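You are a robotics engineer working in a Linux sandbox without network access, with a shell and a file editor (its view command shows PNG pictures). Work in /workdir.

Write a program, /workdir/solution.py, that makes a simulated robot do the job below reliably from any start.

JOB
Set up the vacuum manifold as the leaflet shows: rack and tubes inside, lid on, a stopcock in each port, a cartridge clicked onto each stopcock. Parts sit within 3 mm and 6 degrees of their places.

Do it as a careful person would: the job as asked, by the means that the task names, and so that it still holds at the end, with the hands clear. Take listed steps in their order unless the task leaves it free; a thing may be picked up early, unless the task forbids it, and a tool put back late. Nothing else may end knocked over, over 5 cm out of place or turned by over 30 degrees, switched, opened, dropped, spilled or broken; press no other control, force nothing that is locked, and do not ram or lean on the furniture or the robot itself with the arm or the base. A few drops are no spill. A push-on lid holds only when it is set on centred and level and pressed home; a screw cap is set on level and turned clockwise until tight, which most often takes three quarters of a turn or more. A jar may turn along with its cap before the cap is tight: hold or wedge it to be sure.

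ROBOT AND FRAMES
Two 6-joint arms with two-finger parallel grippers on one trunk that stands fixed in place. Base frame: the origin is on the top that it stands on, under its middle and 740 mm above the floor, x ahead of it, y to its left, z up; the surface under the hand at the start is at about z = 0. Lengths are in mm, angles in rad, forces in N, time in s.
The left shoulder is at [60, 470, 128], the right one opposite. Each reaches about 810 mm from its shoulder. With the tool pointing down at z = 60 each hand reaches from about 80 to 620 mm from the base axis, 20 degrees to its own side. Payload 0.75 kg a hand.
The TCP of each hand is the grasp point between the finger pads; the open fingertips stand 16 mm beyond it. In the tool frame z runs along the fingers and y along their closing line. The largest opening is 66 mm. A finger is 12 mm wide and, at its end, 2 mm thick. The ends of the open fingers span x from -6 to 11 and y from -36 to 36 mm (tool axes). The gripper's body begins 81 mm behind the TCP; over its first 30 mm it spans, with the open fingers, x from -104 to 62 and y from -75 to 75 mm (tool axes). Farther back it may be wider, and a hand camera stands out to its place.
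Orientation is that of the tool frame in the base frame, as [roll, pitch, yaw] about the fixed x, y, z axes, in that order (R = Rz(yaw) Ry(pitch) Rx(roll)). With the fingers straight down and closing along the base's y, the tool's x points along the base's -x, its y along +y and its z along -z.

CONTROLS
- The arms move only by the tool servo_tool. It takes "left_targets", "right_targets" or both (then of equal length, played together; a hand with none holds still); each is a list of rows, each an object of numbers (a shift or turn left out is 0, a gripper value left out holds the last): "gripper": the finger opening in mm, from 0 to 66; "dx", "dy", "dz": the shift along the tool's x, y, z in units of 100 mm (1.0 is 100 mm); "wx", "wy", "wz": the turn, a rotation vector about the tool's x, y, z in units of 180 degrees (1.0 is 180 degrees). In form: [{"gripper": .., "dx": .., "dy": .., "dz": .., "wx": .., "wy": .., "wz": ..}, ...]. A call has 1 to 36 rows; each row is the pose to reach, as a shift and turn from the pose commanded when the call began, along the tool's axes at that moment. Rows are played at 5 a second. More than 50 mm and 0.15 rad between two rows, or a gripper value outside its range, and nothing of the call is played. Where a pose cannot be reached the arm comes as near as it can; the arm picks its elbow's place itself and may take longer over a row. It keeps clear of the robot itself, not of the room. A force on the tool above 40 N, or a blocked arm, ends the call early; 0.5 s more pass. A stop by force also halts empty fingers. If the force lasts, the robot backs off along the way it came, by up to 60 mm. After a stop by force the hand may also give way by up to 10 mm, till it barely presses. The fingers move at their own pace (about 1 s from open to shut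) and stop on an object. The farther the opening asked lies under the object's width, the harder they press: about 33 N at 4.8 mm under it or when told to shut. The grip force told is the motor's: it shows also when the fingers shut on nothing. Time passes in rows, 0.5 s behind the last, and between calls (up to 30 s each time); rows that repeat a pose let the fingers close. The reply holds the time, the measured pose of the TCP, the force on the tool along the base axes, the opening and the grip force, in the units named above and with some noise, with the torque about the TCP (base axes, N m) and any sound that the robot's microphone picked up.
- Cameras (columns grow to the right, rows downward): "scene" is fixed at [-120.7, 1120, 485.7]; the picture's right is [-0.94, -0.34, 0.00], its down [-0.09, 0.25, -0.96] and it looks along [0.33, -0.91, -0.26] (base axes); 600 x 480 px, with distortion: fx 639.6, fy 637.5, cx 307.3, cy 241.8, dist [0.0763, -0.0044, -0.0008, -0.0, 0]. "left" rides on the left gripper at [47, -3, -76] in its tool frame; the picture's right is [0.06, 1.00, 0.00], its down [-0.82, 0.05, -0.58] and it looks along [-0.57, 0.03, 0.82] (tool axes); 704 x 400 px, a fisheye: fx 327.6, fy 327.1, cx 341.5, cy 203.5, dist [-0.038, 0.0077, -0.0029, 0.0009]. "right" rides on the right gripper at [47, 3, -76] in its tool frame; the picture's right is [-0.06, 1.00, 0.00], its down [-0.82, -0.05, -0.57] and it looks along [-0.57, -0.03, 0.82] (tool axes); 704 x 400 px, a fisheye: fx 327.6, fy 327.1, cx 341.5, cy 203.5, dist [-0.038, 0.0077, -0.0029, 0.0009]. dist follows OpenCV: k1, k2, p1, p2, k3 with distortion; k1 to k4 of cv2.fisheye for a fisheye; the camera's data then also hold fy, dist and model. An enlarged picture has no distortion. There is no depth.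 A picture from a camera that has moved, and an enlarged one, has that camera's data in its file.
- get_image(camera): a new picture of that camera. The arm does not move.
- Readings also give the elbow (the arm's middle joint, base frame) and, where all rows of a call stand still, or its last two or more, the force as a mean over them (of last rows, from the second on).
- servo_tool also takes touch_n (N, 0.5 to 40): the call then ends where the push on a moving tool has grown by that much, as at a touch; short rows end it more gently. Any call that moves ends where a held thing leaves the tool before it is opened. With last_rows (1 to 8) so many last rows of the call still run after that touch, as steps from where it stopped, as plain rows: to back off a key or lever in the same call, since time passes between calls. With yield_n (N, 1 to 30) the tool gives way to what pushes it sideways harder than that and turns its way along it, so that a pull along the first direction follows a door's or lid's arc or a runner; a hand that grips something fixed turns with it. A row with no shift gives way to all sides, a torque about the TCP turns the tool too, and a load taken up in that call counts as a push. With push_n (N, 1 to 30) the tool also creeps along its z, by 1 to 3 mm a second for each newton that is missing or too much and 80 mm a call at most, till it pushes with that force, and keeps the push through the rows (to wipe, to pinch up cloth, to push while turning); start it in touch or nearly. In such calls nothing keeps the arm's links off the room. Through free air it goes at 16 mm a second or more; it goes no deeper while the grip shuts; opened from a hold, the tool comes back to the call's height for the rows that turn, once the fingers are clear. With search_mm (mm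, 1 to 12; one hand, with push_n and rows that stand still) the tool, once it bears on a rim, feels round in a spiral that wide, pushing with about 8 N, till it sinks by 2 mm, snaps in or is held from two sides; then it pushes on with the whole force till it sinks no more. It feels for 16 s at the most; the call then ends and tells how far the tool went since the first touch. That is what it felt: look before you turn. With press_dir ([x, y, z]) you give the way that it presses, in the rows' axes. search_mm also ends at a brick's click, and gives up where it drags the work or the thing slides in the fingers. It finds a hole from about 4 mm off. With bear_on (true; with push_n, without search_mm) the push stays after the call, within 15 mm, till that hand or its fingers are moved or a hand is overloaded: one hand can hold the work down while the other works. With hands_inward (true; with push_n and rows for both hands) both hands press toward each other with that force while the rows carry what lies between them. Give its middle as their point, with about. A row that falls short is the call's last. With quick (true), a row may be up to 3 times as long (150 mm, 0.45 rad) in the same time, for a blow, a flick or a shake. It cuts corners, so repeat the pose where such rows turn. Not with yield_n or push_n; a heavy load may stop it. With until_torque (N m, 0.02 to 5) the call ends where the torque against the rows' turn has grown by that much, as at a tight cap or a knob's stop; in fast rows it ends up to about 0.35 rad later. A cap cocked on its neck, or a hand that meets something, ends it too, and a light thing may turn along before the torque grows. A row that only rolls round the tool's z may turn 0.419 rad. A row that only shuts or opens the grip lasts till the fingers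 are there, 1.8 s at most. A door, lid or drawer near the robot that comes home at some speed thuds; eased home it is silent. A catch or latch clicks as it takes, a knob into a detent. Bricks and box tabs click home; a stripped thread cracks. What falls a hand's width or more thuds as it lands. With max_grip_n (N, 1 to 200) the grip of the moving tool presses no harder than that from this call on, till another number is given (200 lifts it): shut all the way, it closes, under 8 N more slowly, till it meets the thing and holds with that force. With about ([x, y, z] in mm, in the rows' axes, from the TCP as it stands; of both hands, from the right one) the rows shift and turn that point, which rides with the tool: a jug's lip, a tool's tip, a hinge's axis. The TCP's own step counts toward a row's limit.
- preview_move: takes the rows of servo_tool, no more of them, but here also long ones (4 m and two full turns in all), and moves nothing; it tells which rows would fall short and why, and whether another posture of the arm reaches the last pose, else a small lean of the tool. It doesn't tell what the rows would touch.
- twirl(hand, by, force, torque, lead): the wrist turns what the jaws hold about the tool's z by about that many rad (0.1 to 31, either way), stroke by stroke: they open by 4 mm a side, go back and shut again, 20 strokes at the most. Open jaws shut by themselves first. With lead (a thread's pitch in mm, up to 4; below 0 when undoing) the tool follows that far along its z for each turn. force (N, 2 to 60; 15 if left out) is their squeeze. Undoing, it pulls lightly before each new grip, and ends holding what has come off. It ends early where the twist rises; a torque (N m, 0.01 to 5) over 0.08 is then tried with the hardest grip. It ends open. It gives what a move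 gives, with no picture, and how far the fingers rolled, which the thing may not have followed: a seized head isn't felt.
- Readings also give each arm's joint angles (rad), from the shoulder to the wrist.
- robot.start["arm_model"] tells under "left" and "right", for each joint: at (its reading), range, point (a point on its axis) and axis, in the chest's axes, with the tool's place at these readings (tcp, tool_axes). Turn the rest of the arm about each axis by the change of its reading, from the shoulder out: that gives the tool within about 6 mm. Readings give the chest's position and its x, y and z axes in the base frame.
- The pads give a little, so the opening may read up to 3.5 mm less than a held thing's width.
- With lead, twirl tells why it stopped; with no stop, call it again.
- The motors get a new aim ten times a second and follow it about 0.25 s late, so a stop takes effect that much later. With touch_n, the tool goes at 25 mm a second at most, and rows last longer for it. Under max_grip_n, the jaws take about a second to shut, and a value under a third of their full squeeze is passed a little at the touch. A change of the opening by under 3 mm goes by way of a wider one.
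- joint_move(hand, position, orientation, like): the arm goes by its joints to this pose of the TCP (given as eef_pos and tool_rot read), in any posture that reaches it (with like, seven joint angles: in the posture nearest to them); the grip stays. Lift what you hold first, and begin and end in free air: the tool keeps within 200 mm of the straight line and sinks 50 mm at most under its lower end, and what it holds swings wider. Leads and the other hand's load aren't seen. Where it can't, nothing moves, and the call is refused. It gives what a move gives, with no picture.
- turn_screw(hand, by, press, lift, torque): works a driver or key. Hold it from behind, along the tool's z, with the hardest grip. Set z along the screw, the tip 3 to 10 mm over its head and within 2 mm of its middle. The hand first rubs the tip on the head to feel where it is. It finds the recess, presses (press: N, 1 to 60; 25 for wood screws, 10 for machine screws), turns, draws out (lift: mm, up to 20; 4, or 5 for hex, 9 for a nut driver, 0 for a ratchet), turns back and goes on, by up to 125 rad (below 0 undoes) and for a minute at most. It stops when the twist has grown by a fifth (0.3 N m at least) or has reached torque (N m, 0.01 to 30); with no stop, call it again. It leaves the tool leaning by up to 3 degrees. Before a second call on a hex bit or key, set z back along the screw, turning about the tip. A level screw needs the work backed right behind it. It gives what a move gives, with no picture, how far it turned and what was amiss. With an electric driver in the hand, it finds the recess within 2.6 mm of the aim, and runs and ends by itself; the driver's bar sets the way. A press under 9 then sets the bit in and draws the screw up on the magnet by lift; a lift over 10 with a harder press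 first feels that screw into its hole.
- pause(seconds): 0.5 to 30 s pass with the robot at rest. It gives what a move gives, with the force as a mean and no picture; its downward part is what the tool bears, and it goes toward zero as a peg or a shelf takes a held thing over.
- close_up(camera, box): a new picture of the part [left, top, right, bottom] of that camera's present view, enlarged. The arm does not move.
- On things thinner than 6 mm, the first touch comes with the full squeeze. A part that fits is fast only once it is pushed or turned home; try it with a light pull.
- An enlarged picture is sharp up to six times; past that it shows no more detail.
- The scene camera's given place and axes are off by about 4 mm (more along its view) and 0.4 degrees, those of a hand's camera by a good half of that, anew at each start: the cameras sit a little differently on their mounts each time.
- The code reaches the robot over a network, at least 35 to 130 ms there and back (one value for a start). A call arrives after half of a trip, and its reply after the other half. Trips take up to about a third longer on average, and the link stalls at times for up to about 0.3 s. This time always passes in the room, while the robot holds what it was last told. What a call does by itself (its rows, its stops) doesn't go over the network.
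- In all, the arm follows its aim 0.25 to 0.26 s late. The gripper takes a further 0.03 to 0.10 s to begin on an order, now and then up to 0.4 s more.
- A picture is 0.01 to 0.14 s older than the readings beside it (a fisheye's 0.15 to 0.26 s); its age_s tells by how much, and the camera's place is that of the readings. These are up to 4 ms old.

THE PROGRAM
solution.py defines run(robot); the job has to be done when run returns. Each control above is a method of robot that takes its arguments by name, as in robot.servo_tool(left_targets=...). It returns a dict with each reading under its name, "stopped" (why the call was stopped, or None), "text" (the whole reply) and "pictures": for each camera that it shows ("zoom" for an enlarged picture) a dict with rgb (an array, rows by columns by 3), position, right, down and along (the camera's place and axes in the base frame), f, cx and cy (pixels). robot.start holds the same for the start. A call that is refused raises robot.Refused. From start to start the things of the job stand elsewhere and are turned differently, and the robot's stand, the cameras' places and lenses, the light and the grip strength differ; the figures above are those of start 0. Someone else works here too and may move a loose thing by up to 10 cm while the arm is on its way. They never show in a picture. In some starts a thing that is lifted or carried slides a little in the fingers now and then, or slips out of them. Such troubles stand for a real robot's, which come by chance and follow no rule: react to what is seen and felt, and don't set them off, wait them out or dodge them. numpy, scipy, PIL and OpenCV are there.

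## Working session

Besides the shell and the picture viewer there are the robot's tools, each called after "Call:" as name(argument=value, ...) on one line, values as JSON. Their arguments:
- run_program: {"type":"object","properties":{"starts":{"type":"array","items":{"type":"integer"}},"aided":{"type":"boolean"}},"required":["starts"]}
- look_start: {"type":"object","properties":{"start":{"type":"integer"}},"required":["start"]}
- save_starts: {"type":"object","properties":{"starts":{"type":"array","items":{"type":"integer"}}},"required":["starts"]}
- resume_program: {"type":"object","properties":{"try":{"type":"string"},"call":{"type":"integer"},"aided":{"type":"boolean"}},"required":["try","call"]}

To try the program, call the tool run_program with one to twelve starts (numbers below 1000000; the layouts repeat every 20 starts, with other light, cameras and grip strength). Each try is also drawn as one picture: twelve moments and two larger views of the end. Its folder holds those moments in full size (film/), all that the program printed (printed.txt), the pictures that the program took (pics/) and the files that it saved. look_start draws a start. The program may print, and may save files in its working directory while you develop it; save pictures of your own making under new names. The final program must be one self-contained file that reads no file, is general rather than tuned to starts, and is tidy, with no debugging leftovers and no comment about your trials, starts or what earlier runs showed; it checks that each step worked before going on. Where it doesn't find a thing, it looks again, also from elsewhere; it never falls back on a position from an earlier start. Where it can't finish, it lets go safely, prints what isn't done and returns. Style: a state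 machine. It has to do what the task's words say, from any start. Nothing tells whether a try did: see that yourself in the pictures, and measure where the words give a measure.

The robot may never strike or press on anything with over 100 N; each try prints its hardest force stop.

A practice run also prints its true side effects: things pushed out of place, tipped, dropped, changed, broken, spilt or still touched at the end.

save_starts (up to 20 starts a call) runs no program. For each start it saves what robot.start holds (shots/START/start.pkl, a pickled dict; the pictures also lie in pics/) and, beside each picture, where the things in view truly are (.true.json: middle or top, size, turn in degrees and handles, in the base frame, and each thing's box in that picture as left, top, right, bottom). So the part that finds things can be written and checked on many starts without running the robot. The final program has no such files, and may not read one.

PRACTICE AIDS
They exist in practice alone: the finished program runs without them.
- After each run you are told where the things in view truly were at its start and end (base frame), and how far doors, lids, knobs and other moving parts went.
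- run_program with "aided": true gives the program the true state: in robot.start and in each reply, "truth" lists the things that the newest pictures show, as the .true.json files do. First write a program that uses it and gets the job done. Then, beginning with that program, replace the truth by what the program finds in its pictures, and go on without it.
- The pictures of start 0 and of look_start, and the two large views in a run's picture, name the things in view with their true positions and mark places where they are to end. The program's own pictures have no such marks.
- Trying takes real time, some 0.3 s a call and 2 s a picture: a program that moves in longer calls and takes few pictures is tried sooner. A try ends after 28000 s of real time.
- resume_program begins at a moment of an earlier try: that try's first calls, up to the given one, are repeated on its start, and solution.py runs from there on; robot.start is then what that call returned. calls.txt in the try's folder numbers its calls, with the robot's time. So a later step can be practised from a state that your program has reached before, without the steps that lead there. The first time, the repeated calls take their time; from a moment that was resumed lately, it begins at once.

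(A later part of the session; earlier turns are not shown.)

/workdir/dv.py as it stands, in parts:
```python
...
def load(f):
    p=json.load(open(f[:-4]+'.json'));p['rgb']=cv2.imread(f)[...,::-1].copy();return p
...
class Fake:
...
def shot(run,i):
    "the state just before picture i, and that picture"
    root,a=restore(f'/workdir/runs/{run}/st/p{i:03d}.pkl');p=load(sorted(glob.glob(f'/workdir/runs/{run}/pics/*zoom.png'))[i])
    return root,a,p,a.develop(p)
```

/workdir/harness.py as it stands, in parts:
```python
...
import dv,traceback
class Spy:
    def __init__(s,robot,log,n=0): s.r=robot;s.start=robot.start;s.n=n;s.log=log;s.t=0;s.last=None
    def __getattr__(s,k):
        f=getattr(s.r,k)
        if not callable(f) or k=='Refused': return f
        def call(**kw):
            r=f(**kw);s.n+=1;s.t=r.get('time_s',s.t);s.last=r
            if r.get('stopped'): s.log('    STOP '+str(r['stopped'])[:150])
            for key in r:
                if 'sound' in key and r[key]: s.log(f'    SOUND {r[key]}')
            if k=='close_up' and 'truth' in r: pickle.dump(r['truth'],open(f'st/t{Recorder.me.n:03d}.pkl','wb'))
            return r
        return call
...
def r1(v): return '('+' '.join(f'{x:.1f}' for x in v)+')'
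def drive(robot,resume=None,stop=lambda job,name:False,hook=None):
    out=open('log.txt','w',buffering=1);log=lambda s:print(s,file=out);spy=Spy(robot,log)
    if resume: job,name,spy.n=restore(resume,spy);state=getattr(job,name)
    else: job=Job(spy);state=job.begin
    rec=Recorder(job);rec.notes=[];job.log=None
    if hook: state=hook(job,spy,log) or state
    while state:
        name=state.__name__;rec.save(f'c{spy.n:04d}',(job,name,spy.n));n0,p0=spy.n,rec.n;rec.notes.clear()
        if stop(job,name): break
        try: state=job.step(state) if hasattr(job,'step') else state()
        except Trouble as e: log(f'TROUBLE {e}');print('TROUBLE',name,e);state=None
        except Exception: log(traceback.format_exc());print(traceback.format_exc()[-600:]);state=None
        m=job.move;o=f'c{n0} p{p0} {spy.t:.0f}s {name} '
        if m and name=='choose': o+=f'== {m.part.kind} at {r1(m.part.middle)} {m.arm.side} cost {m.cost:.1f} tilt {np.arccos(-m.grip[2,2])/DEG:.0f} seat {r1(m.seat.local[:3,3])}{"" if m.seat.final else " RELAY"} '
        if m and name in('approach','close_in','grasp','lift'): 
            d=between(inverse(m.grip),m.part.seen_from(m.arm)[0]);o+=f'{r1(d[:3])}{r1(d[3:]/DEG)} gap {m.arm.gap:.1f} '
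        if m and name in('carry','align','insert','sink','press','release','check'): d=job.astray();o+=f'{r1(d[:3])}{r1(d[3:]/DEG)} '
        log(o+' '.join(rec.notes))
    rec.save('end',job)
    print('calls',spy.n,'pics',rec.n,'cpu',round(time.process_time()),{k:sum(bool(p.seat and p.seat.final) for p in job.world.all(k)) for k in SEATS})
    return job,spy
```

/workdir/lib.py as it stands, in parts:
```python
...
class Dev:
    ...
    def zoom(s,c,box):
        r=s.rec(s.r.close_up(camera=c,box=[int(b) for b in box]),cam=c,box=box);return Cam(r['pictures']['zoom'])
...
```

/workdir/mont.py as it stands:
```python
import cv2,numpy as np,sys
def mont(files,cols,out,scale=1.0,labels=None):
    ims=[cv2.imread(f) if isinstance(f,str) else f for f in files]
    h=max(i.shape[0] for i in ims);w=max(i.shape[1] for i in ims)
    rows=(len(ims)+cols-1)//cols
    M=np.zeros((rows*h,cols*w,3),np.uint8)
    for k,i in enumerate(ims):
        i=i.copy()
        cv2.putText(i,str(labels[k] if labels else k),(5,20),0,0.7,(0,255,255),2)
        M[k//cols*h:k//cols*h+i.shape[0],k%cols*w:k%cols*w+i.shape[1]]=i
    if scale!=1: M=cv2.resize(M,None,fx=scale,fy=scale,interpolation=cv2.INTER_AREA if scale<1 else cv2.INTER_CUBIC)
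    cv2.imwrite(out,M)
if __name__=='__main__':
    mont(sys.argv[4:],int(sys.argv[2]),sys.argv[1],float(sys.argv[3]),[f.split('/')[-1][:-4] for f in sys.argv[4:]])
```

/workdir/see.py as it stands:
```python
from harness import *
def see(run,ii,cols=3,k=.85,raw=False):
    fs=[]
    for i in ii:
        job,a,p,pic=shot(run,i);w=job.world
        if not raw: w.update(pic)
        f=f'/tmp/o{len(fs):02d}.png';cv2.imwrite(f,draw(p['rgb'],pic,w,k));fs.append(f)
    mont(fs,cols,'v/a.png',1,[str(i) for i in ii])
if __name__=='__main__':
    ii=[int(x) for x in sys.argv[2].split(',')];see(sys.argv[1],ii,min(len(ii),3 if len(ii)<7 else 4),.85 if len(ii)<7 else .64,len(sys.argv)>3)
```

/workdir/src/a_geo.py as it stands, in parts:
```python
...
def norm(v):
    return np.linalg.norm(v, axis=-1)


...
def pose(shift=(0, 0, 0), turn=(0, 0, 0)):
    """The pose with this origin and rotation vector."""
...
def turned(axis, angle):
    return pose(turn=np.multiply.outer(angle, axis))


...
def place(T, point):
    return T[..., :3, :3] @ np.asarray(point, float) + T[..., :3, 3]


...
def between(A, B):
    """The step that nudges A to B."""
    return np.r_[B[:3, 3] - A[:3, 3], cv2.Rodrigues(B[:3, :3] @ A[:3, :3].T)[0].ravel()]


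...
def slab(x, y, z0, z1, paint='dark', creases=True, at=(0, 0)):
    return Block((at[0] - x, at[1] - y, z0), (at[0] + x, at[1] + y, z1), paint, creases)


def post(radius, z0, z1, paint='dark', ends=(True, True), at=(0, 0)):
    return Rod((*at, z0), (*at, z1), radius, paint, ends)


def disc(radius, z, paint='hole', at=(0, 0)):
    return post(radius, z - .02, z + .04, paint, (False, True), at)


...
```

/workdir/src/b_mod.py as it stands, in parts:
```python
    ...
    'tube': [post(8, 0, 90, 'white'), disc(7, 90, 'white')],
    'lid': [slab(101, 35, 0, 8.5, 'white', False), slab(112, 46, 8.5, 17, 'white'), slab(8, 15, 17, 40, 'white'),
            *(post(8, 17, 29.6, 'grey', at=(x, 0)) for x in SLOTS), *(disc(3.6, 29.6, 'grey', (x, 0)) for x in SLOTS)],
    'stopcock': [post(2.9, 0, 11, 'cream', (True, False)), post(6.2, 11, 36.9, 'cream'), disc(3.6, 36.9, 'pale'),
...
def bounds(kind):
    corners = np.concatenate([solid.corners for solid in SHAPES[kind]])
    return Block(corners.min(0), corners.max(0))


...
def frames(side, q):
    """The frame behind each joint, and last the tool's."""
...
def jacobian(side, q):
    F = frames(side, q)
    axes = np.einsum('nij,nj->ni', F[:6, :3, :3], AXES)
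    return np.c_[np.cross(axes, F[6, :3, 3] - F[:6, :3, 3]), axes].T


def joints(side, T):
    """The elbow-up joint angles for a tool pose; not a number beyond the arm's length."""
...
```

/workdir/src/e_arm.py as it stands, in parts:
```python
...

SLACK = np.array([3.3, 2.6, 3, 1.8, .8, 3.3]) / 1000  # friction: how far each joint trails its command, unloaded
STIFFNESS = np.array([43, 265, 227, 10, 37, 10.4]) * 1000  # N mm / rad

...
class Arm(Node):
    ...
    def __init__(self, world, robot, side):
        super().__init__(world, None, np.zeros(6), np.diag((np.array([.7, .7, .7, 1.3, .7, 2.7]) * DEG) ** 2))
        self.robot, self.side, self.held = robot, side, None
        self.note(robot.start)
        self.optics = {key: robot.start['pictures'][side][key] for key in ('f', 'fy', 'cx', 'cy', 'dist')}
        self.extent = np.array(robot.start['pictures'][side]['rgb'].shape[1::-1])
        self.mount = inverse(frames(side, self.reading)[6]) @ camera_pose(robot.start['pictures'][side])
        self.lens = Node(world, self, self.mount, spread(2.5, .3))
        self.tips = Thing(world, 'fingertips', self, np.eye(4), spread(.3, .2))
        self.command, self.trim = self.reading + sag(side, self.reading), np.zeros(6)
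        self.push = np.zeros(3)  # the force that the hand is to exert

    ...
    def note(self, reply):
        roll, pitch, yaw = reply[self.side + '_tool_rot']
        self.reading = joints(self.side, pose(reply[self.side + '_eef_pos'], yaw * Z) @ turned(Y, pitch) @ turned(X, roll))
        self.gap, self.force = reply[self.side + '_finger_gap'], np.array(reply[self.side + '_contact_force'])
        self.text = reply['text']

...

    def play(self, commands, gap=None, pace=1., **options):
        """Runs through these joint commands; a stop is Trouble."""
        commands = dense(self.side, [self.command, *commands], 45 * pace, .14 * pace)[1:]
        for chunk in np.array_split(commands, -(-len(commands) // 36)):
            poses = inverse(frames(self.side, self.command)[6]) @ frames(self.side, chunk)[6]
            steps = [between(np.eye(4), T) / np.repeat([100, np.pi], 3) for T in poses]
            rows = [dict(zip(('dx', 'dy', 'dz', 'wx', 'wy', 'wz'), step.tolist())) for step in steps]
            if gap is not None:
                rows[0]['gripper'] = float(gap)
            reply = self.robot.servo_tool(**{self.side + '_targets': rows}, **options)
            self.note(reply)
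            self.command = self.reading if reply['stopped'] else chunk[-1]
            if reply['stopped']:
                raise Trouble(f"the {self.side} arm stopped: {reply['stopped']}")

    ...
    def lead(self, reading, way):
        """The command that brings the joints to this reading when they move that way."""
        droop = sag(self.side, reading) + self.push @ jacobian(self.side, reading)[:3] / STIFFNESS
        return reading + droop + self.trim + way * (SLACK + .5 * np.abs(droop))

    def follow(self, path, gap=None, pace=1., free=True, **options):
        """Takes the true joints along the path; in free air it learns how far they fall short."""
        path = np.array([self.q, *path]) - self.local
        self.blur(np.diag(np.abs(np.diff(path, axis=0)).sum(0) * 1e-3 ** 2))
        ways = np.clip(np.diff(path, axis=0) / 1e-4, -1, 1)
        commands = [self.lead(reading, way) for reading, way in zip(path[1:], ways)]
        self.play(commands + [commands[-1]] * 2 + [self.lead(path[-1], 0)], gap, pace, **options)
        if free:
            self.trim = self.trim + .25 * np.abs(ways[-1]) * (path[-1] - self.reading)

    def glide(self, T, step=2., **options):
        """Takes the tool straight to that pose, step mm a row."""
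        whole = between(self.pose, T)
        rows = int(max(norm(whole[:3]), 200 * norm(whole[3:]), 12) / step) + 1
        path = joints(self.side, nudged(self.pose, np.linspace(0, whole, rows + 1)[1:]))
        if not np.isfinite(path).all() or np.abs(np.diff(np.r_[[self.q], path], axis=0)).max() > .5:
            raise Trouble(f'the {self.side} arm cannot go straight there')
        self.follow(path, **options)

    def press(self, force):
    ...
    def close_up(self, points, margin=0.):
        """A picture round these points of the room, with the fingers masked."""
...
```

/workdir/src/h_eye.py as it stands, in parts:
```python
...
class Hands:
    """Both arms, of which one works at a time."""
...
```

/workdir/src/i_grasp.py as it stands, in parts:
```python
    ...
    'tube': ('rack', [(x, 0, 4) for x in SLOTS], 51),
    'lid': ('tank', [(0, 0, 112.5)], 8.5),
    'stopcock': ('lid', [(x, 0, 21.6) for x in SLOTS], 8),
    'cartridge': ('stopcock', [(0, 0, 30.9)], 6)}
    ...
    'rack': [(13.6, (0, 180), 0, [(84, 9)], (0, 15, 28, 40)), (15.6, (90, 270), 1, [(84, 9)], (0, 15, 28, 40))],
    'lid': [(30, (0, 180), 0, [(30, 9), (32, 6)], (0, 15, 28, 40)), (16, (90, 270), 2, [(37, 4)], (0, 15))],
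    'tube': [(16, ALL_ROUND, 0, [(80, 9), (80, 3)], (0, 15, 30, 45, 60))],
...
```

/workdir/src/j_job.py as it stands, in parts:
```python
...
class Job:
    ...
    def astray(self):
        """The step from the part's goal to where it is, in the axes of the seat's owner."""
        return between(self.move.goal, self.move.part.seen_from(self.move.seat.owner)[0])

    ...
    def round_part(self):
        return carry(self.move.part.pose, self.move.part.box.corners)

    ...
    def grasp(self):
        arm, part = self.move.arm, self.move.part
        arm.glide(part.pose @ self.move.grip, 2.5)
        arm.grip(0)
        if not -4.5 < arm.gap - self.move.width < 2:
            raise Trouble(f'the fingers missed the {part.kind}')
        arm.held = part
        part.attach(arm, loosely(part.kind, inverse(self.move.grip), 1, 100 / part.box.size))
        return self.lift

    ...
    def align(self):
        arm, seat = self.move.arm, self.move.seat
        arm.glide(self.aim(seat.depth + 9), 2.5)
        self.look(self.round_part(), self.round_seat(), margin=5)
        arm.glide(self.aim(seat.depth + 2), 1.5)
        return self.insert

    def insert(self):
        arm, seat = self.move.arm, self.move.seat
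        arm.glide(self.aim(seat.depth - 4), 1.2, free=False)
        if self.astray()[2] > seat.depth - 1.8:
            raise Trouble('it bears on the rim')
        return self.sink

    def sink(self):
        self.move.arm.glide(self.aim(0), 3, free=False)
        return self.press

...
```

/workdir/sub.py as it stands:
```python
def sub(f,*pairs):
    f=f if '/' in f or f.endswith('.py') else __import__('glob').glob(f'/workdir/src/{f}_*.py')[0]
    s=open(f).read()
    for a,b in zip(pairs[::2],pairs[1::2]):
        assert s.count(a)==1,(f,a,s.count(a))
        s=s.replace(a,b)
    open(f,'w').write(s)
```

View /workdir/start0/pics/000_scene.png

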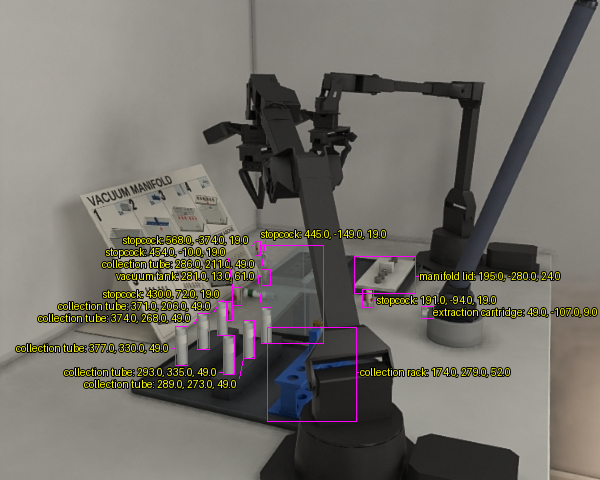

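```bash
cd /workdir; python - <<'E'
from sub import sub
sub('b',"""[slab(101, 35, 0, 8.5, 'white', False), slab(112, 46, 8.5, 17, 'white'), slab(8, 15, 17, 40, 'white'),
            *(post(8, 17, 29.6, 'grey', at=(x, 0)) for x in SLOTS), *(disc(3.6, 29.6, 'grey', (x, 0)) for x in SLOTS)]""",
"""[slab(101, 35, 0, 8, 'white', False), slab(111.8, 45.8, 8, 16, 'white'), slab(7.6, 15.5, 16, 40, 'white'),
            *(post(7.75, 16, 29.7, 'metal', (False, True), (x, 0)) for x in SLOTS), *(disc(4.4, 29.7, 'pale', (x, 0)) for x in SLOTS)]""")
sub('i',"'lid': ('tank', [(0, 0, 112.5)], 8.5)","'lid': ('tank', [(0, 0, 113)], 8)","[(x, 0, 21.6) for x in SLOTS], 8)","[(x, 0, 21.7) for x in SLOTS], 8)","'lid': [(30,","'lid': [(32,")
sub('e',"SLACK = np.array([3.3, 2.6, 3, 1.8, .8, 3.3])","SLACK = np.array([4.5, 2.4, 2.8, 2.6, 1, 4.1])",
"STIFFNESS =","SIGNS = {'left': (-1, 1, 1, -1, 1, -1), 'right': 1}  # of the joint readings\nSTIFFNESS =",
"self.command, self.trim = self.reading + sag(side, self.reading), np.zeros(6)","self.command, self.trim, self.slack = self.reading + sag(side, self.reading), np.zeros(6), SLACK",
"""        roll, pitch, yaw = reply[self.side + '_tool_rot']
        self.reading = joints(self.side, pose(reply[self.side + '_eef_pos'], yaw * Z) @ turned(Y, pitch) @ turned(X, roll))
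""","""        T = frames(self.side, np.delete(reply[self.side + '_joint angles'], 2) * SIGNS[self.side])[6]
        T[:3, 3] = reply[self.side + '_eef_pos']
        self.reading = joints(self.side, T)
""",
"way * (SLACK + .5","way * (self.slack + .5",
"def follow(self, path, gap=None, pace=1., free=True, **options):\n        \"\"\"Takes the true joints along the path; in free air it learns how far they fall short.\"\"\"",
"def follow(self, path, learn=0., **options):\n        \"\"\"Takes the true joints along the path, and learns that share of how far they fall short.\"\"\"",
"""gap, pace, **options)
        if free:
            self.trim = self.trim + .25 * np.abs(ways[-1]) * (path[-1] - self.reading)
""","""**options)
        short = learn * np.clip(path[-1] - self.reading, -.006, .006)
        self.trim = np.clip(self.trim + np.abs(ways[-1]) * short, -.01, .01)
        self.slack = np.clip(self.slack + ways[-1] * short, 0, SLACK + .004)
""",
"def glide(self, T, step=2., **options):","def glide(self, T, step=2., learn=.3, **options):","self.follow(path, **options)\n","""self.follow(path, learn, **options)

    def settle(self, T, step=2., tolerance=.5):
        \"\"\"Glides to that pose through free air, and again until the fingertips are that near their place.\"\"\"
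        for _ in range(4):
            self.glide(T, step)
            if norm(place(self.pose, 16 * Z) - place(T, 16 * Z)) < tolerance:
                return
""")
sub('j',"1.2, free=False)","1.2, 0)","3, free=False)","3, 0)","arm.glide(self.aim(seat.depth + 2), 1.5)","arm.settle(self.aim(seat.depth + 2), 1.5)","arm.glide(part.pose @ self.move.grip, 2.5)","arm.settle(part.pose @ self.move.grip, 2.5, 1)")
sub('harness.py',"state=getattr(job,name)\n","""state=getattr(job,name)
    if resume:
        for t in job.world.nodes:
            if isinstance(t,Thing): t.solids,t.box=SHAPES[t.kind],bounds(t.kind)
            if isinstance(t,Arm) and not hasattr(t,'slack'): t.slack=SLACK
        for (o,k),ss in job.places.items():
            tb=SEATS if ss[0].final else STATIONS
            for s_,at in zip(ss,tb[k][1]): s_.local,s_.depth=pose(at),tb[k][2]
""","    else: job=Job(spy)","    if not resume: job=Job(spy)",
"            for key in r:\n","""            if k=='servo_tool':
                side='left' if 'left_targets' in kw else 'right';s.log(f"      {s.n} {len(kw[side+'_targets'])}r f{r1(r[side+'_contact_force'])} z{r[side+'_eef_pos'][2]}") if s.verbose else None
            if 'ound' in r['text'] or 'click' in r['text']: s.log('    TEXT '+' | '.join(l for l in r['text'].splitlines() if 'ound' in l or 'click' in l)[:200])
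            for key in r:
""","class Spy:\n","class Spy:\n    verbose=False\n")
E
cat > m2.py <<'E'
from dv import *
for s in (0,1,2,9,12):
    st=Fake(s).start;h=Hands(Fake(s))
    for a in h.arms:
        r,p,y=st[a.side+'_tool_rot'];T=pose(st[a.side+'_eef_pos'],y*Z)@turned(Y,p)@turned(X,r);print((between(a.pose,T)*[1,1,1,1e3,1e3,1e3]).round(1),end='')
    print()
E
python m2.py
cat > solution.py <<'E'
import sys; sys.path.insert(0,'/workdir')
from harness import *
def run(robot):
    Spy.verbose=True
    drive(robot,'/workdir/runs/020_start80/st/c0196.pkl')
E
ls runs/020_start80/st | grep c019
```

```text
[-0.  -0.  -0.  -0.2 -0.2  0.3][-0.   0.  -0.   0.3 -3.7 -0.5]
[-0.  -0.  -0.  -1.  -1.3  4.3][-0.   0.  -0.  -1.7 -1.1 -0.1]
[-0.   0.  -0.  -0.2  1.6  2.8][-0.  -0.  -0.  -0.3 -0.1 -2.3]
[-0.  -0.  -0.   0.8 -0.4  0.8][-0.   0.  -0.  -0.5 -0.6 -2.4]
[-0.  -0.  -0.  -0.5 -2.4  0.1][-0.  -0.  -0.  -0.6 -1.8 -1.8]
c0190.pkl
c0191.pkl
c0193.pkl
c0195.pkl
c0196.pkl
```

Call:
resume_program(try="020_start80", call=196, aided=true)

```text
start 80: the program ran to its end; ended at 739 s after 90 calls; force stops 0; side effects: spe cock3 is still touched; picture: runs/022_start80/film.png
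truly, at the start (base frame, mm): vacuum tank middle [281.0, 13.0, 61.0], turned -87.0 degrees; collection rack middle [174.0, 279.0, 52.0], turned -93.0 degrees; collection tube middle [292.0, 335.0, 49.0], turned -93.0 degrees; collection tube middle [289.0, 273.0, 49.0], turned -93.0 degrees; collection tube middle [286.0, 211.0, 49.0], turned -93.0 degrees; collection tube middle [377.0, 330.0, 49.0], turned -93.0 degrees; collection tube middle [374.0, 268.0, 49.0], turned -93.0 degrees; collection tube middle [371.0, 207.0, 49.0], turned -93.0 degrees; manifold lid middle [195.0, -280.0, 24.0], turned -90.0 degrees; stopcock middle [430.0, 72.0, 19.0], turned -172.0 degrees; stopcock middle [405.0, -465.0, 19.0], turned -166.0 degrees; stopcock middle [454.0, -10.0, 19.0], turned 162.0 degrees; stopcock middle [568.0, -374.0, 19.0], turned -7.0 degrees; stopcock middle [191.0, -94.0, 19.0], turned 79.0 degrees; stopcock middle [445.0, -149.0, 19.0], turned -94.0 degrees; extraction cartridge middle [49.0, -107.0, 9.0], turned -32.0 degrees
truly, at the end (base frame, mm): vacuum tank middle [281.0, 13.0, 61.0], turned -87.0 degrees; collection rack middle [291.0, 13.0, 63.0], turned -87.0 degrees; collection tube middle [292.0, -8.0, 64.0], turned -177.0 degrees; collection tube middle [294.0, -39.0, 64.0], turned -7.0 degrees; collection tube middle [296.0, -68.0, 64.0], turned 3.0 degrees; collection tube middle [286.0, 95.0, 64.0], turned -177.0 degrees; collection tube middle [288.0, 66.0, 64.0], turned 160.0 degrees; collection tube middle [290.0, 36.0, 64.0], turned -177.0 degrees; manifold lid middle [292.0, 13.0, 134.0], turned 93.0 degrees; stopcock middle [430.0, 72.0, 19.0], turned -172.0 degrees; stopcock middle [283.0, 95.0, 151.0], turned -89.0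 degrees; stopcock middle [454.0, -10.0, 19.0], turned 162.0 degrees; stopcock middle [569.0, -373.0, 64.0], turned 2.0 degrees; stopcock middle [191.0, -94.0, 19.0], turned 79.0 degrees; stopcock middle [285.0, 65.0, 151.0], turned -93.0 degrees; extraction cartridge middle [49.0, -107.0, 9.0], turned -32.0 degrees
TROUBLE lift the stopcock does not show in the fingers
calls 286 pics 22 cpu 26 {'rack': 1, 'tube': 6, 'lid': 1, 'stopcock': 2, 'cartridge': 0}
```

```bash
cd /workdir; cut -c1-260 runs/022_start80/log.txt
```

```text
      197 16r f(0.3 -0.5 0.8) z330.4
      198 16r f(-0.4 -0.4 -1.8) z107.5
      199 2r f(1.0 0.0 0.5) z107.5
      201 2r f(-0.5 -0.1 -0.3) z107.7
c196 p0 532s approach (0.2 -0.3 68.0)(0.0 -0.3 -0.0) gap 40.3 pT+9 tank+7 lid+9 stopc+9
      202 11r f(0.4 1.6 0.3) z66.1
c201 p1 535s close_in (1.3 -0.3 24.9)(0.1 -0.2 0.1) gap 40.3 pT+9 tank+8 lid+9 stopc+9
      204 13r f(-0.2 0.5 0.2) z42.4
      205 2r f(1.3 0.2 1.5) z42.5
c203 p2 540s grasp (0.5 -0.3 0.4)(0.1 0.0 -0.1) gap 31.6 
      206 19r f(-1.0 -1.1 -2.7) z87.5
c205 p2 545s lift (0.8 -0.3 0.2)(0.2 -0.0 -0.1) gap 31.6 lid*+9 pT+7 tank+8 stopc+9
      208 31r f(-0.5 -0.9 -3.3) z198.6
      210 6r f(0.3 0.8 -3.2) z188.2
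c207 p3 557s carry (0.9 1.6 32.4)(-0.6 0.1 -0.3) lid*+9 leafl+6 tT+6 pT+8 tank+7 rack+8 tube+9 tube+9 tube+9 stopc+6 stopc+6 lid*+9 pT+9 cartr+6 stopc+8 stopc+8
      212 10r f(-0.8 -2.8 -4.4) z170.8
      214 12r f(0.0 1.2 -1.7) z168.4
      215 12r f(-0.7 -0.4 -3.5) z162.4
      216 12r f(1.4 3.0 -0.5) z168.3
      217 12r f(0.5 0.8 -3.0) z162.9
c211 p5 574s align (0.7 -0.8 7.2)(-0.2 -0.2 -0.0) lid*+9 pT+9 cartr+6 stopc+6 stopc+7
      218 14r f(1.6 -1.7 2.1) z161.5
c217 p6 577s insert (0.5 0.1 5.8)(-0.1 -0.0 0.1) 
      219 8r f(0.8 -0.1 4.8) z159.7
c218 p6 580s sink (0.6 0.3 4.1)(0.1 0.2 0.1) 
      220 9r f(0.9 1.7 6.7) z156.8
      221 2r f(-0.6 0.9 -2.2) z156.8
c219 p6 583s press (1.8 0.8 1.2)(0.4 -0.2 0.2) 
      222 2r f(-0.8 -1.1 -0.8) z156.8
      223 15r f(0.3 1.3 -1.0) z198.1
c221 p6 588s release (2.0 0.7 1.2)(0.4 -0.2 0.2) 
c223 p6 588s check (3.1 -0.3 0.9)(0.1 0.0 0.2) pT+6 lid+9 cartr+8 stopc+9 stopc+8
c224 p7 588s choose == stopcock at (411.6 -462.2 14.7) right cost 2.4 tilt 30 seat (-82.0 0.0 21.7) 
      225 36r f(0.8 1.1 -0.2) z93.3
      226 2r f(1.2 0.3 -1.4) z93.5
      228 2r f(1.1 1.0 0.8) z93.6
c224 p7 602s approach (-1.9 2.3 72.4)(-0.3 -0.4 0.5) gap 22.8 stopc+7
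      229 11r f(-1.1 0.1 0.6) z54.1
c228 p8 605s close_in (-0.1 -0.4 24.9)(-0.1 0.8 0.6) gap 22.8 stopc+8
      231 13r f(1.1 0.7 -0.7) z32.8
      232 8r f(1.1 0.0 0.0) z32.9
      233 2r f(1.3 1.6 1.1) z33.2
c230 p9 613s grasp (-1.5 0.4 0.2)(-0.3 -0.3 -0.1) gap 11.3 
      234 19r f(0.1 0.4 -0.3) z77.3
c233 p9 617s lift (-1.6 0.2 -0.4)(1.2 0.2 -2.5) gap 11.3 stopc*+7
      236 21r f(0.9 3.9 0.6) z198.6
c235 p10 623s carry (-2.3 -3.1 30.4)(-0.1 -0.1 0.4) stopc*+7
      238 9r f(0.7 -1.4 -0.6) z184.4
      240 12r f(0.5 1.2 -0.1) z177.4
      241 12r f(0.5 2.2 0.6) z177.8
      242 12r f(-0.7 -3.6 -1.8) z179.7
      243 12r f(0.4 2.3 0.4) z176.3
c237 p11 640s align (0.2 -0.1 7.9)(-0.1 -0.2 0.1) stopc*+6
      244 14r f(2.0 6.1 1.1) z172.1
c243 p12 644s insert (-1.0 0.7 3.7)(0.1 0.1 0.3) 
      245 8r f(0.1 -1.5 -3.3) z171.0
c244 p12 646s sink (-0.7 0.4 2.6)(0.2 0.4 -0.1) 
      246 9r f(5.1 1.5 11.2) z166.7
      247 2r f(0.2 -0.2 -1.7) z167.6
c245 p12 649s press (-0.3 -1.7 -0.9)(-3.3 1.5 -0.7) 
      248 2r f(1.2 5.0 1.3) z166.7
      249 15r f(0.1 1.0 0.3) z205.2
c247 p12 654s release (-1.0 -1.4 -1.8)(-3.1 1.7 -0.5) 
c249 p12 654s check (0.3 -0.8 -3.9)(-3.2 1.4 -0.6) lid+8 stopc-4(c0.8l0.1s0)
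c250 p13 654s choose == stopcock at (449.2 -144.6 16.8) right cost 2.8 tilt 30 seat (-52.0 0.0 21.7) 
      251 13r f(0.6 -1.0 -0.4) z94.2
      252 2r f(0.2 0.9 -0.3) z94.3
      254 2r f(0.3 0.5 -0.6) z94.4
c250 p13 664s approach (-0.7 3.1 71.9)(-0.5 -0.0 -0.6) gap 22.2 pT+7 stopc+7
      255 11r f(0.1 0.2 -0.6) z54.9
c254 p14 667s close_in (-0.9 2.0 26.4)(-0.4 -0.1 -0.0) gap 22.2 stopc+6
      257 14r f(1.0 0.1 -0.2) z31.3
      258 8r f(0.8 0.4 0.9) z31.4
      259 2r f(0.4 -0.3 -0.9) z31.3
c256 p15 674s grasp (0.0 -0.2 -0.3)(0.0 0.0 -0.1) gap 11.4 
      260 19r f(0.3 0.7 -0.3) z73.8
c259 p15 679s lift (0.0 0.2 -0.5)(-0.6 -0.2 0.1) gap 11.4 stopc*+7
      262 13r f(-0.8 -1.8 -0.8) z207.4
c261 p16 683s carry (-1.5 -3.4 38.6)(-0.1 0.4 0.2) stopc*+7
      264 12r f(-0.3 3.9 0.5) z186.1
      266 12r f(-0.8 1.5 -0.2) z178.8
c263 p17 691s align (0.2 -0.0 9.8)(0.1 -0.1 0.1) stopc*+7
      267 14r f(-0.5 -2.1 -3.2) z174.1
c266 p18 694s insert (-0.0 0.5 5.1)(-0.0 0.0 0.1) 
      268 8r f(1.9 1.8 -0.8) z169.1
c267 p18 696s sink (-0.3 0.5 0.1)(-0.0 0.1 0.3) 
      269 9r f(6.3 4.0 11.1) z166.4
      270 2r f(0.5 3.2 -0.9) z166.8
c268 p18 700s press (0.1 -1.7 -2.4)(-4.1 2.0 -1.2) 
      271 2r f(0.4 0.5 -1.3) z167.2
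      272 15r f(-0.9 -0.6 -0.7) z206.7
c270 p18 705s release (1.0 -1.2 -2.0)(-3.9 1.8 -1.3) 
c272 p18 705s check (1.0 -1.3 -2.0)(-3.9 1.8 -1.3) lid+7 stopc+6 stopc-4(c0.4l0.0s1)
c273 p19 705s choose == stopcock at (574.5 -367.3 13.4) right cost 3.0 tilt 15 seat (-22.0 0.0 21.7) 
      274 22r f(3.6 2.2 1.7) z267.6
      275 21r f(2.4 0.3 0.8) z112.0
      276 2r f(1.3 -0.1 0.0) z111.2
      278 2r f(1.3 -0.1 0.8) z111.2
c273 p19 721s approach (-0.1 -2.4 70.9)(0.4 0.3 0.2) gap 22.9 stopc+7
      279 11r f(2.0 0.7 -0.1) z68.6
c278 p20 724s close_in (-0.8 -0.7 26.9)(0.5 0.0 -0.0) gap 22.9 stopc+7
      281 14r f(2.1 0.2 -0.1) z44.0
      282 8r f(1.5 -0.6 0.6) z42.0
      283 8r f(1.9 -0.5 -0.5) z42.3
      284 2r f(-1.0 -0.3 -0.2) z42.8
c280 p21 734s grasp (-0.4 0.1 0.4)(0.0 -0.1 0.1) gap 10.4 
      285 19r f(2.2 1.0 0.7) z87.5
TROUBLE the stopcock does not show in the fingers
c284 p21 739s lift (-0.4 0.1 0.4)(0.0 -0.1 0.1) gap 10.4 stopc*-4(c0.7l0.1s2)
```

```bash
cd /workdir; python see.py 022_start80 3,4,5,6,9,10,11,12,17,18,20,21
```

```text
(no output)
```

View /workdir/v/a.png

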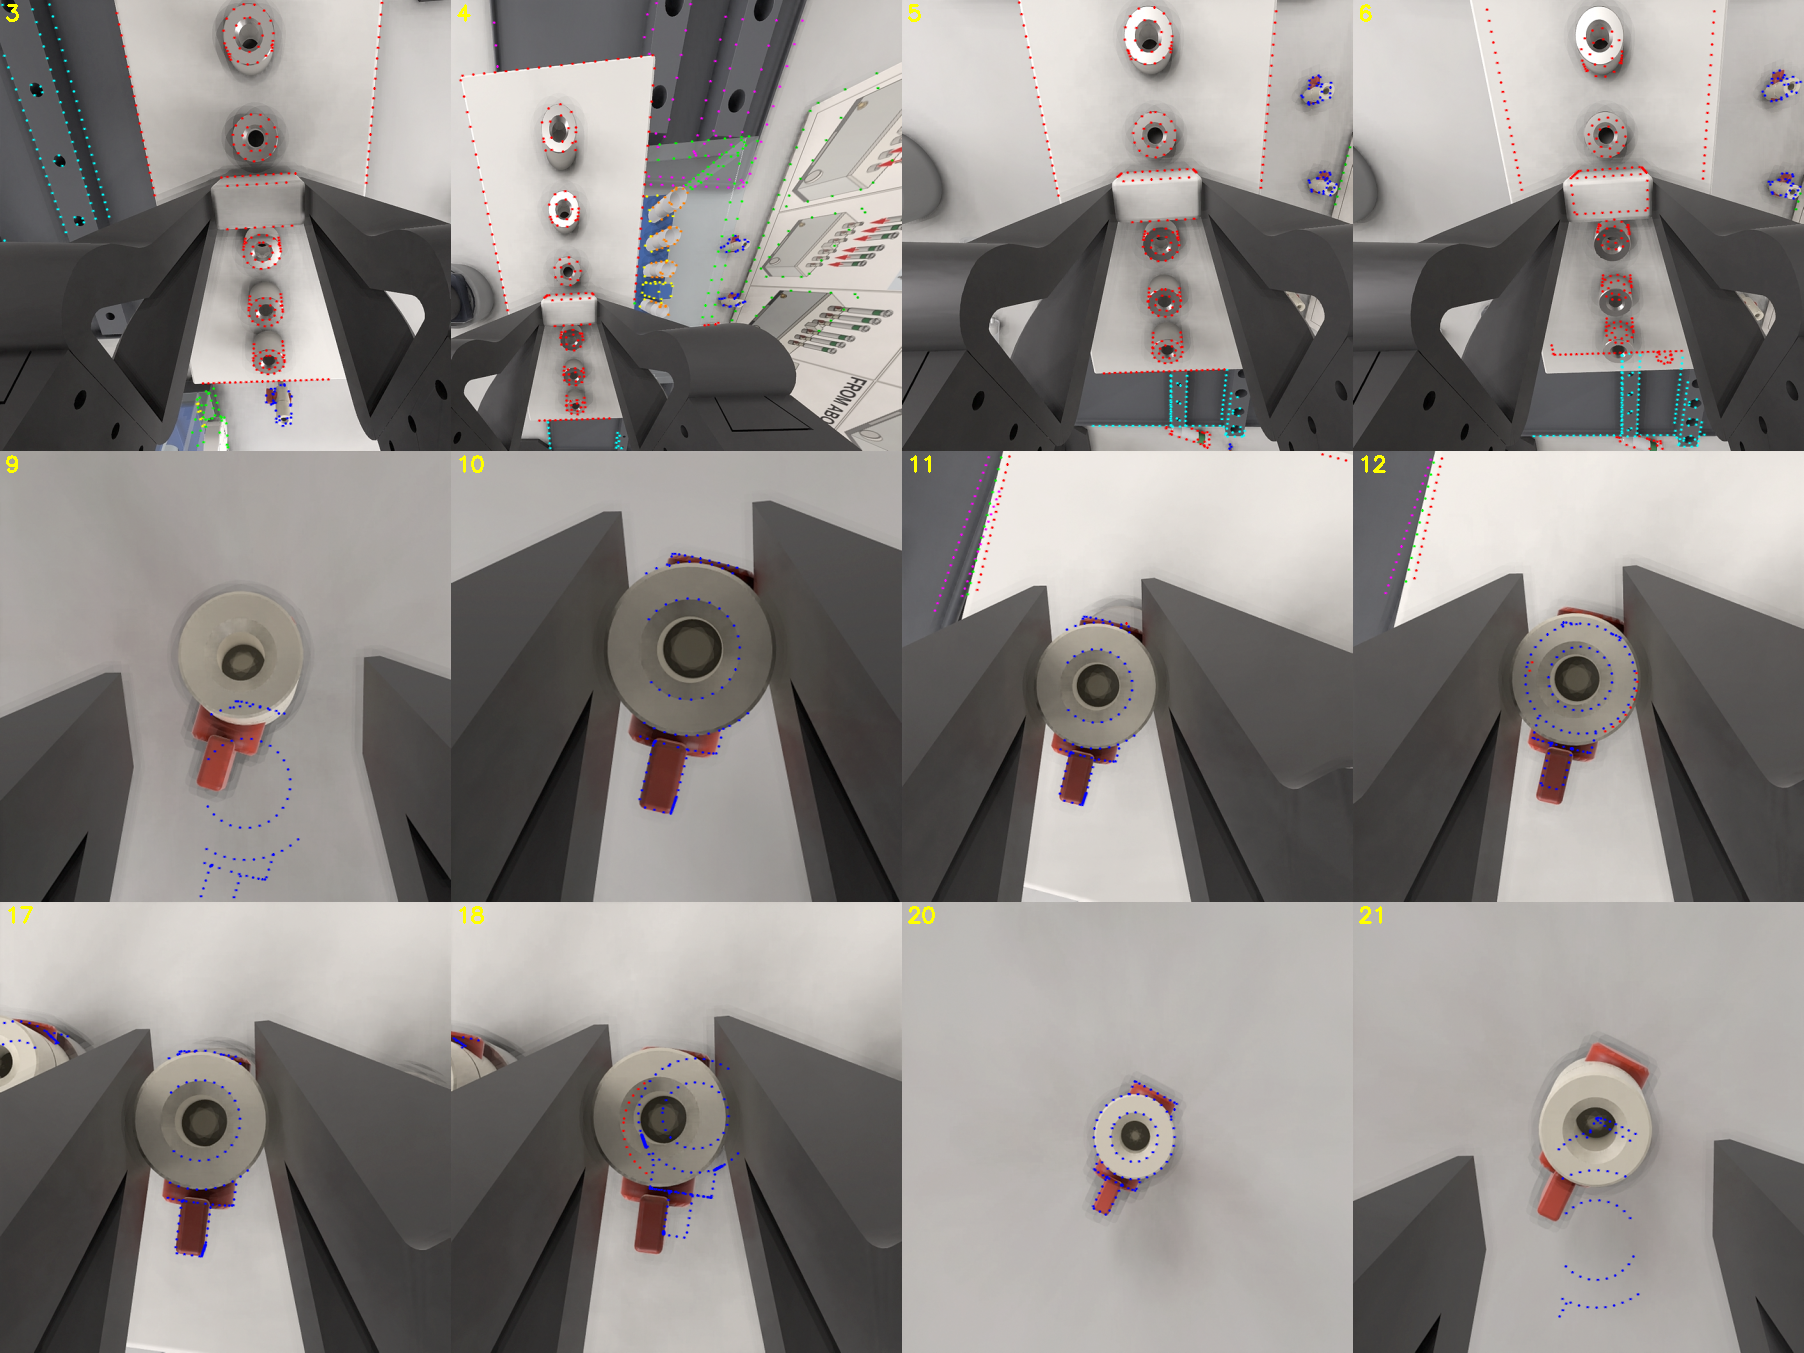

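View /workdir/runs/022_start80/film.png

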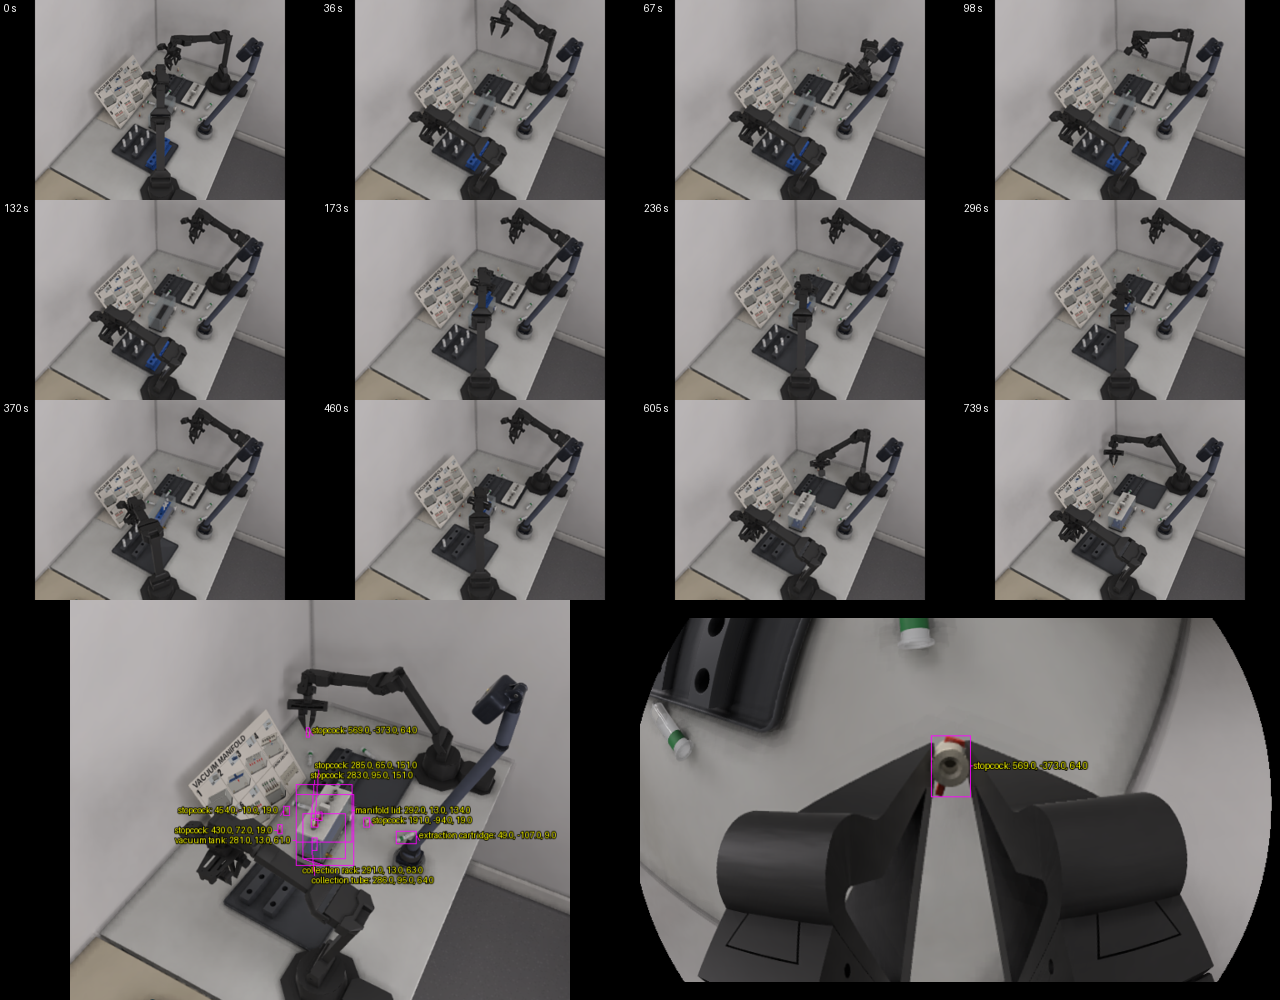

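```bash
cd /workdir; ls runs/022_start80/pics | head -4; sed -n 194,199p runs/022_start80/calls.txt; python - <<'E'
from sub import sub
sub('dv.py',"p=load(sorted(glob.glob(f'/workdir/runs/{run}/pics/*zoom.png'))[i])","p=load(sorted(glob.glob(f'/workdir/runs/{run}/pics/*zoom.png'))[i-len(glob.glob(f'/workdir/runs/{run}/st/p*.pkl'))])")
E
cat > solution.py <<'E'
import sys; sys.path.insert(0,'/workdir')
from harness import *
def hook(job,spy,log):
    a=job.move.arm;D=[]
    def step(c,tag,n=1):
        a.play([c]*n);r=spy.last;D.append(dict(tag=tag,c=a.command,r=a.reading,f=a.force,t=np.array(r['right_ft_torque']),ja=r['right_joint angles'],text=r['text'],gap=a.gap));pickle.dump(D,open('D.pkl','wb'))
    home=a.pose
    a.glide(pose(35*Z)@a.pose,3);c=a.command
    for k in list(range(0,16))+list(range(16,-16,-1))+list(range(-16,1)): step(c+k*.0016*np.array([1,1,1,1,1,1]),'ramp')
    a.glide(job.aim(25),3);a.glide(job.aim(11),1.5);log(str(job.astray()))
    a.glide(job.aim(2),1.2,0);log(str(job.astray()))
    c=a.command;e=-Z@jacobian(a.side,a.reading)[:3]/STIFFNESS;log(f'e {e*1e3} q {a.reading}')
    for F in (0,2,4,6,8,10,13,16,19,22,25,19,13,8,4,0): step(c+F*e,f'press{F}',3)
    a.close_up(job.round_part(),60)
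    c=a.lead(a.reading,0)
    for F in (0,2,4,6,8,10,13): step(c-F*e,f'pull{F}',3)
    a.close_up(job.round_part(),60)
    log(D[-1]['text'])
    return job.finish
def run(robot):
    drive(robot,'/workdir/runs/022_start80/st/c0243.pkl',lambda j,n:True,hook)
E
```

```text
237_zoom.json
237_zoom.png
241_zoom.json
241_zoom.png
194 516.3 s servo_tool
195 520.0 s servo_tool
196 520.2 s close_up
197 524.2 s servo_tool
198 528.1 s servo_tool
199 529.1 s servo_tool
```

Call:
resume_program(try="022_start80", call=243)

```text
start 80: the program ran to its end; ended at 739 s after 94 calls; force stops 0; side effects: spe cock1 is still touched; picture: runs/023_start80/film.png
truly, at the start (base frame, mm): vacuum tank middle [281.0, 13.0, 61.0], turned -87.0 degrees; collection rack middle [174.0, 279.0, 52.0], turned -93.0 degrees; collection tube middle [292.0, 335.0, 49.0], turned -93.0 degrees; collection tube middle [289.0, 273.0, 49.0], turned -93.0 degrees; collection tube middle [286.0, 211.0, 49.0], turned -93.0 degrees; collection tube middle [377.0, 330.0, 49.0], turned -93.0 degrees; collection tube middle [374.0, 268.0, 49.0], turned -93.0 degrees; collection tube middle [371.0, 207.0, 49.0], turned -93.0 degrees; manifold lid middle [195.0, -280.0, 24.0], turned -90.0 degrees; stopcock middle [430.0, 72.0, 19.0], turned -172.0 degrees; stopcock middle [405.0, -465.0, 19.0], turned -166.0 degrees; stopcock middle [454.0, -10.0, 19.0], turned 162.0 degrees; stopcock middle [568.0, -374.0, 19.0], turned -7.0 degrees; stopcock middle [191.0, -94.0, 19.0], turned 79.0 degrees; stopcock middle [445.0, -149.0, 19.0], turned -94.0 degrees; extraction cartridge middle [49.0, -107.0, 9.0], turned -32.0 degrees
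truly, at the end (base frame, mm): vacuum tank middle [281.0, 13.0, 61.0], turned -87.0 degrees; collection rack middle [291.0, 13.0, 63.0], turned -87.0 degrees; collection tube middle [292.0, -8.0, 64.0], turned -177.0 degrees; collection tube middle [294.0, -39.0, 64.0], turned -7.0 degrees; collection tube middle [296.0, -68.0, 64.0], turned 3.0 degrees; collection tube middle [286.0, 95.0, 64.0], turned -177.0 degrees; collection tube middle [288.0, 66.0, 64.0], turned 160.0 degrees; collection tube middle [290.0, 36.0, 64.0], turned -177.0 degrees; manifold lid middle [302.0, 16.0, 150.0], turned 87.0 degrees; stopcock middle [430.0, 72.0, 19.0], turned -172.0 degrees; stopcock middle [298.0, 96.0, 176.0], turned -85.0 degrees; stopcock middle [454.0, -10.0, 19.0], turned 162.0 degrees; stopcock middle [568.0, -374.0, 19.0], turned -7.0 degrees; stopcock middle [191.0, -94.0, 19.0], turned 79.0 degrees; stopcock middle [445.0, -149.0, 19.0], turned -94.0 degrees; extraction cartridge middle [49.0, -107.0, 9.0], turned -32.0 degrees
calls 337 pics 2 cpu 2 {'rack': 1, 'tube': 6, 'lid': 1, 'stopcock': 0, 'cartridge': 0}
```

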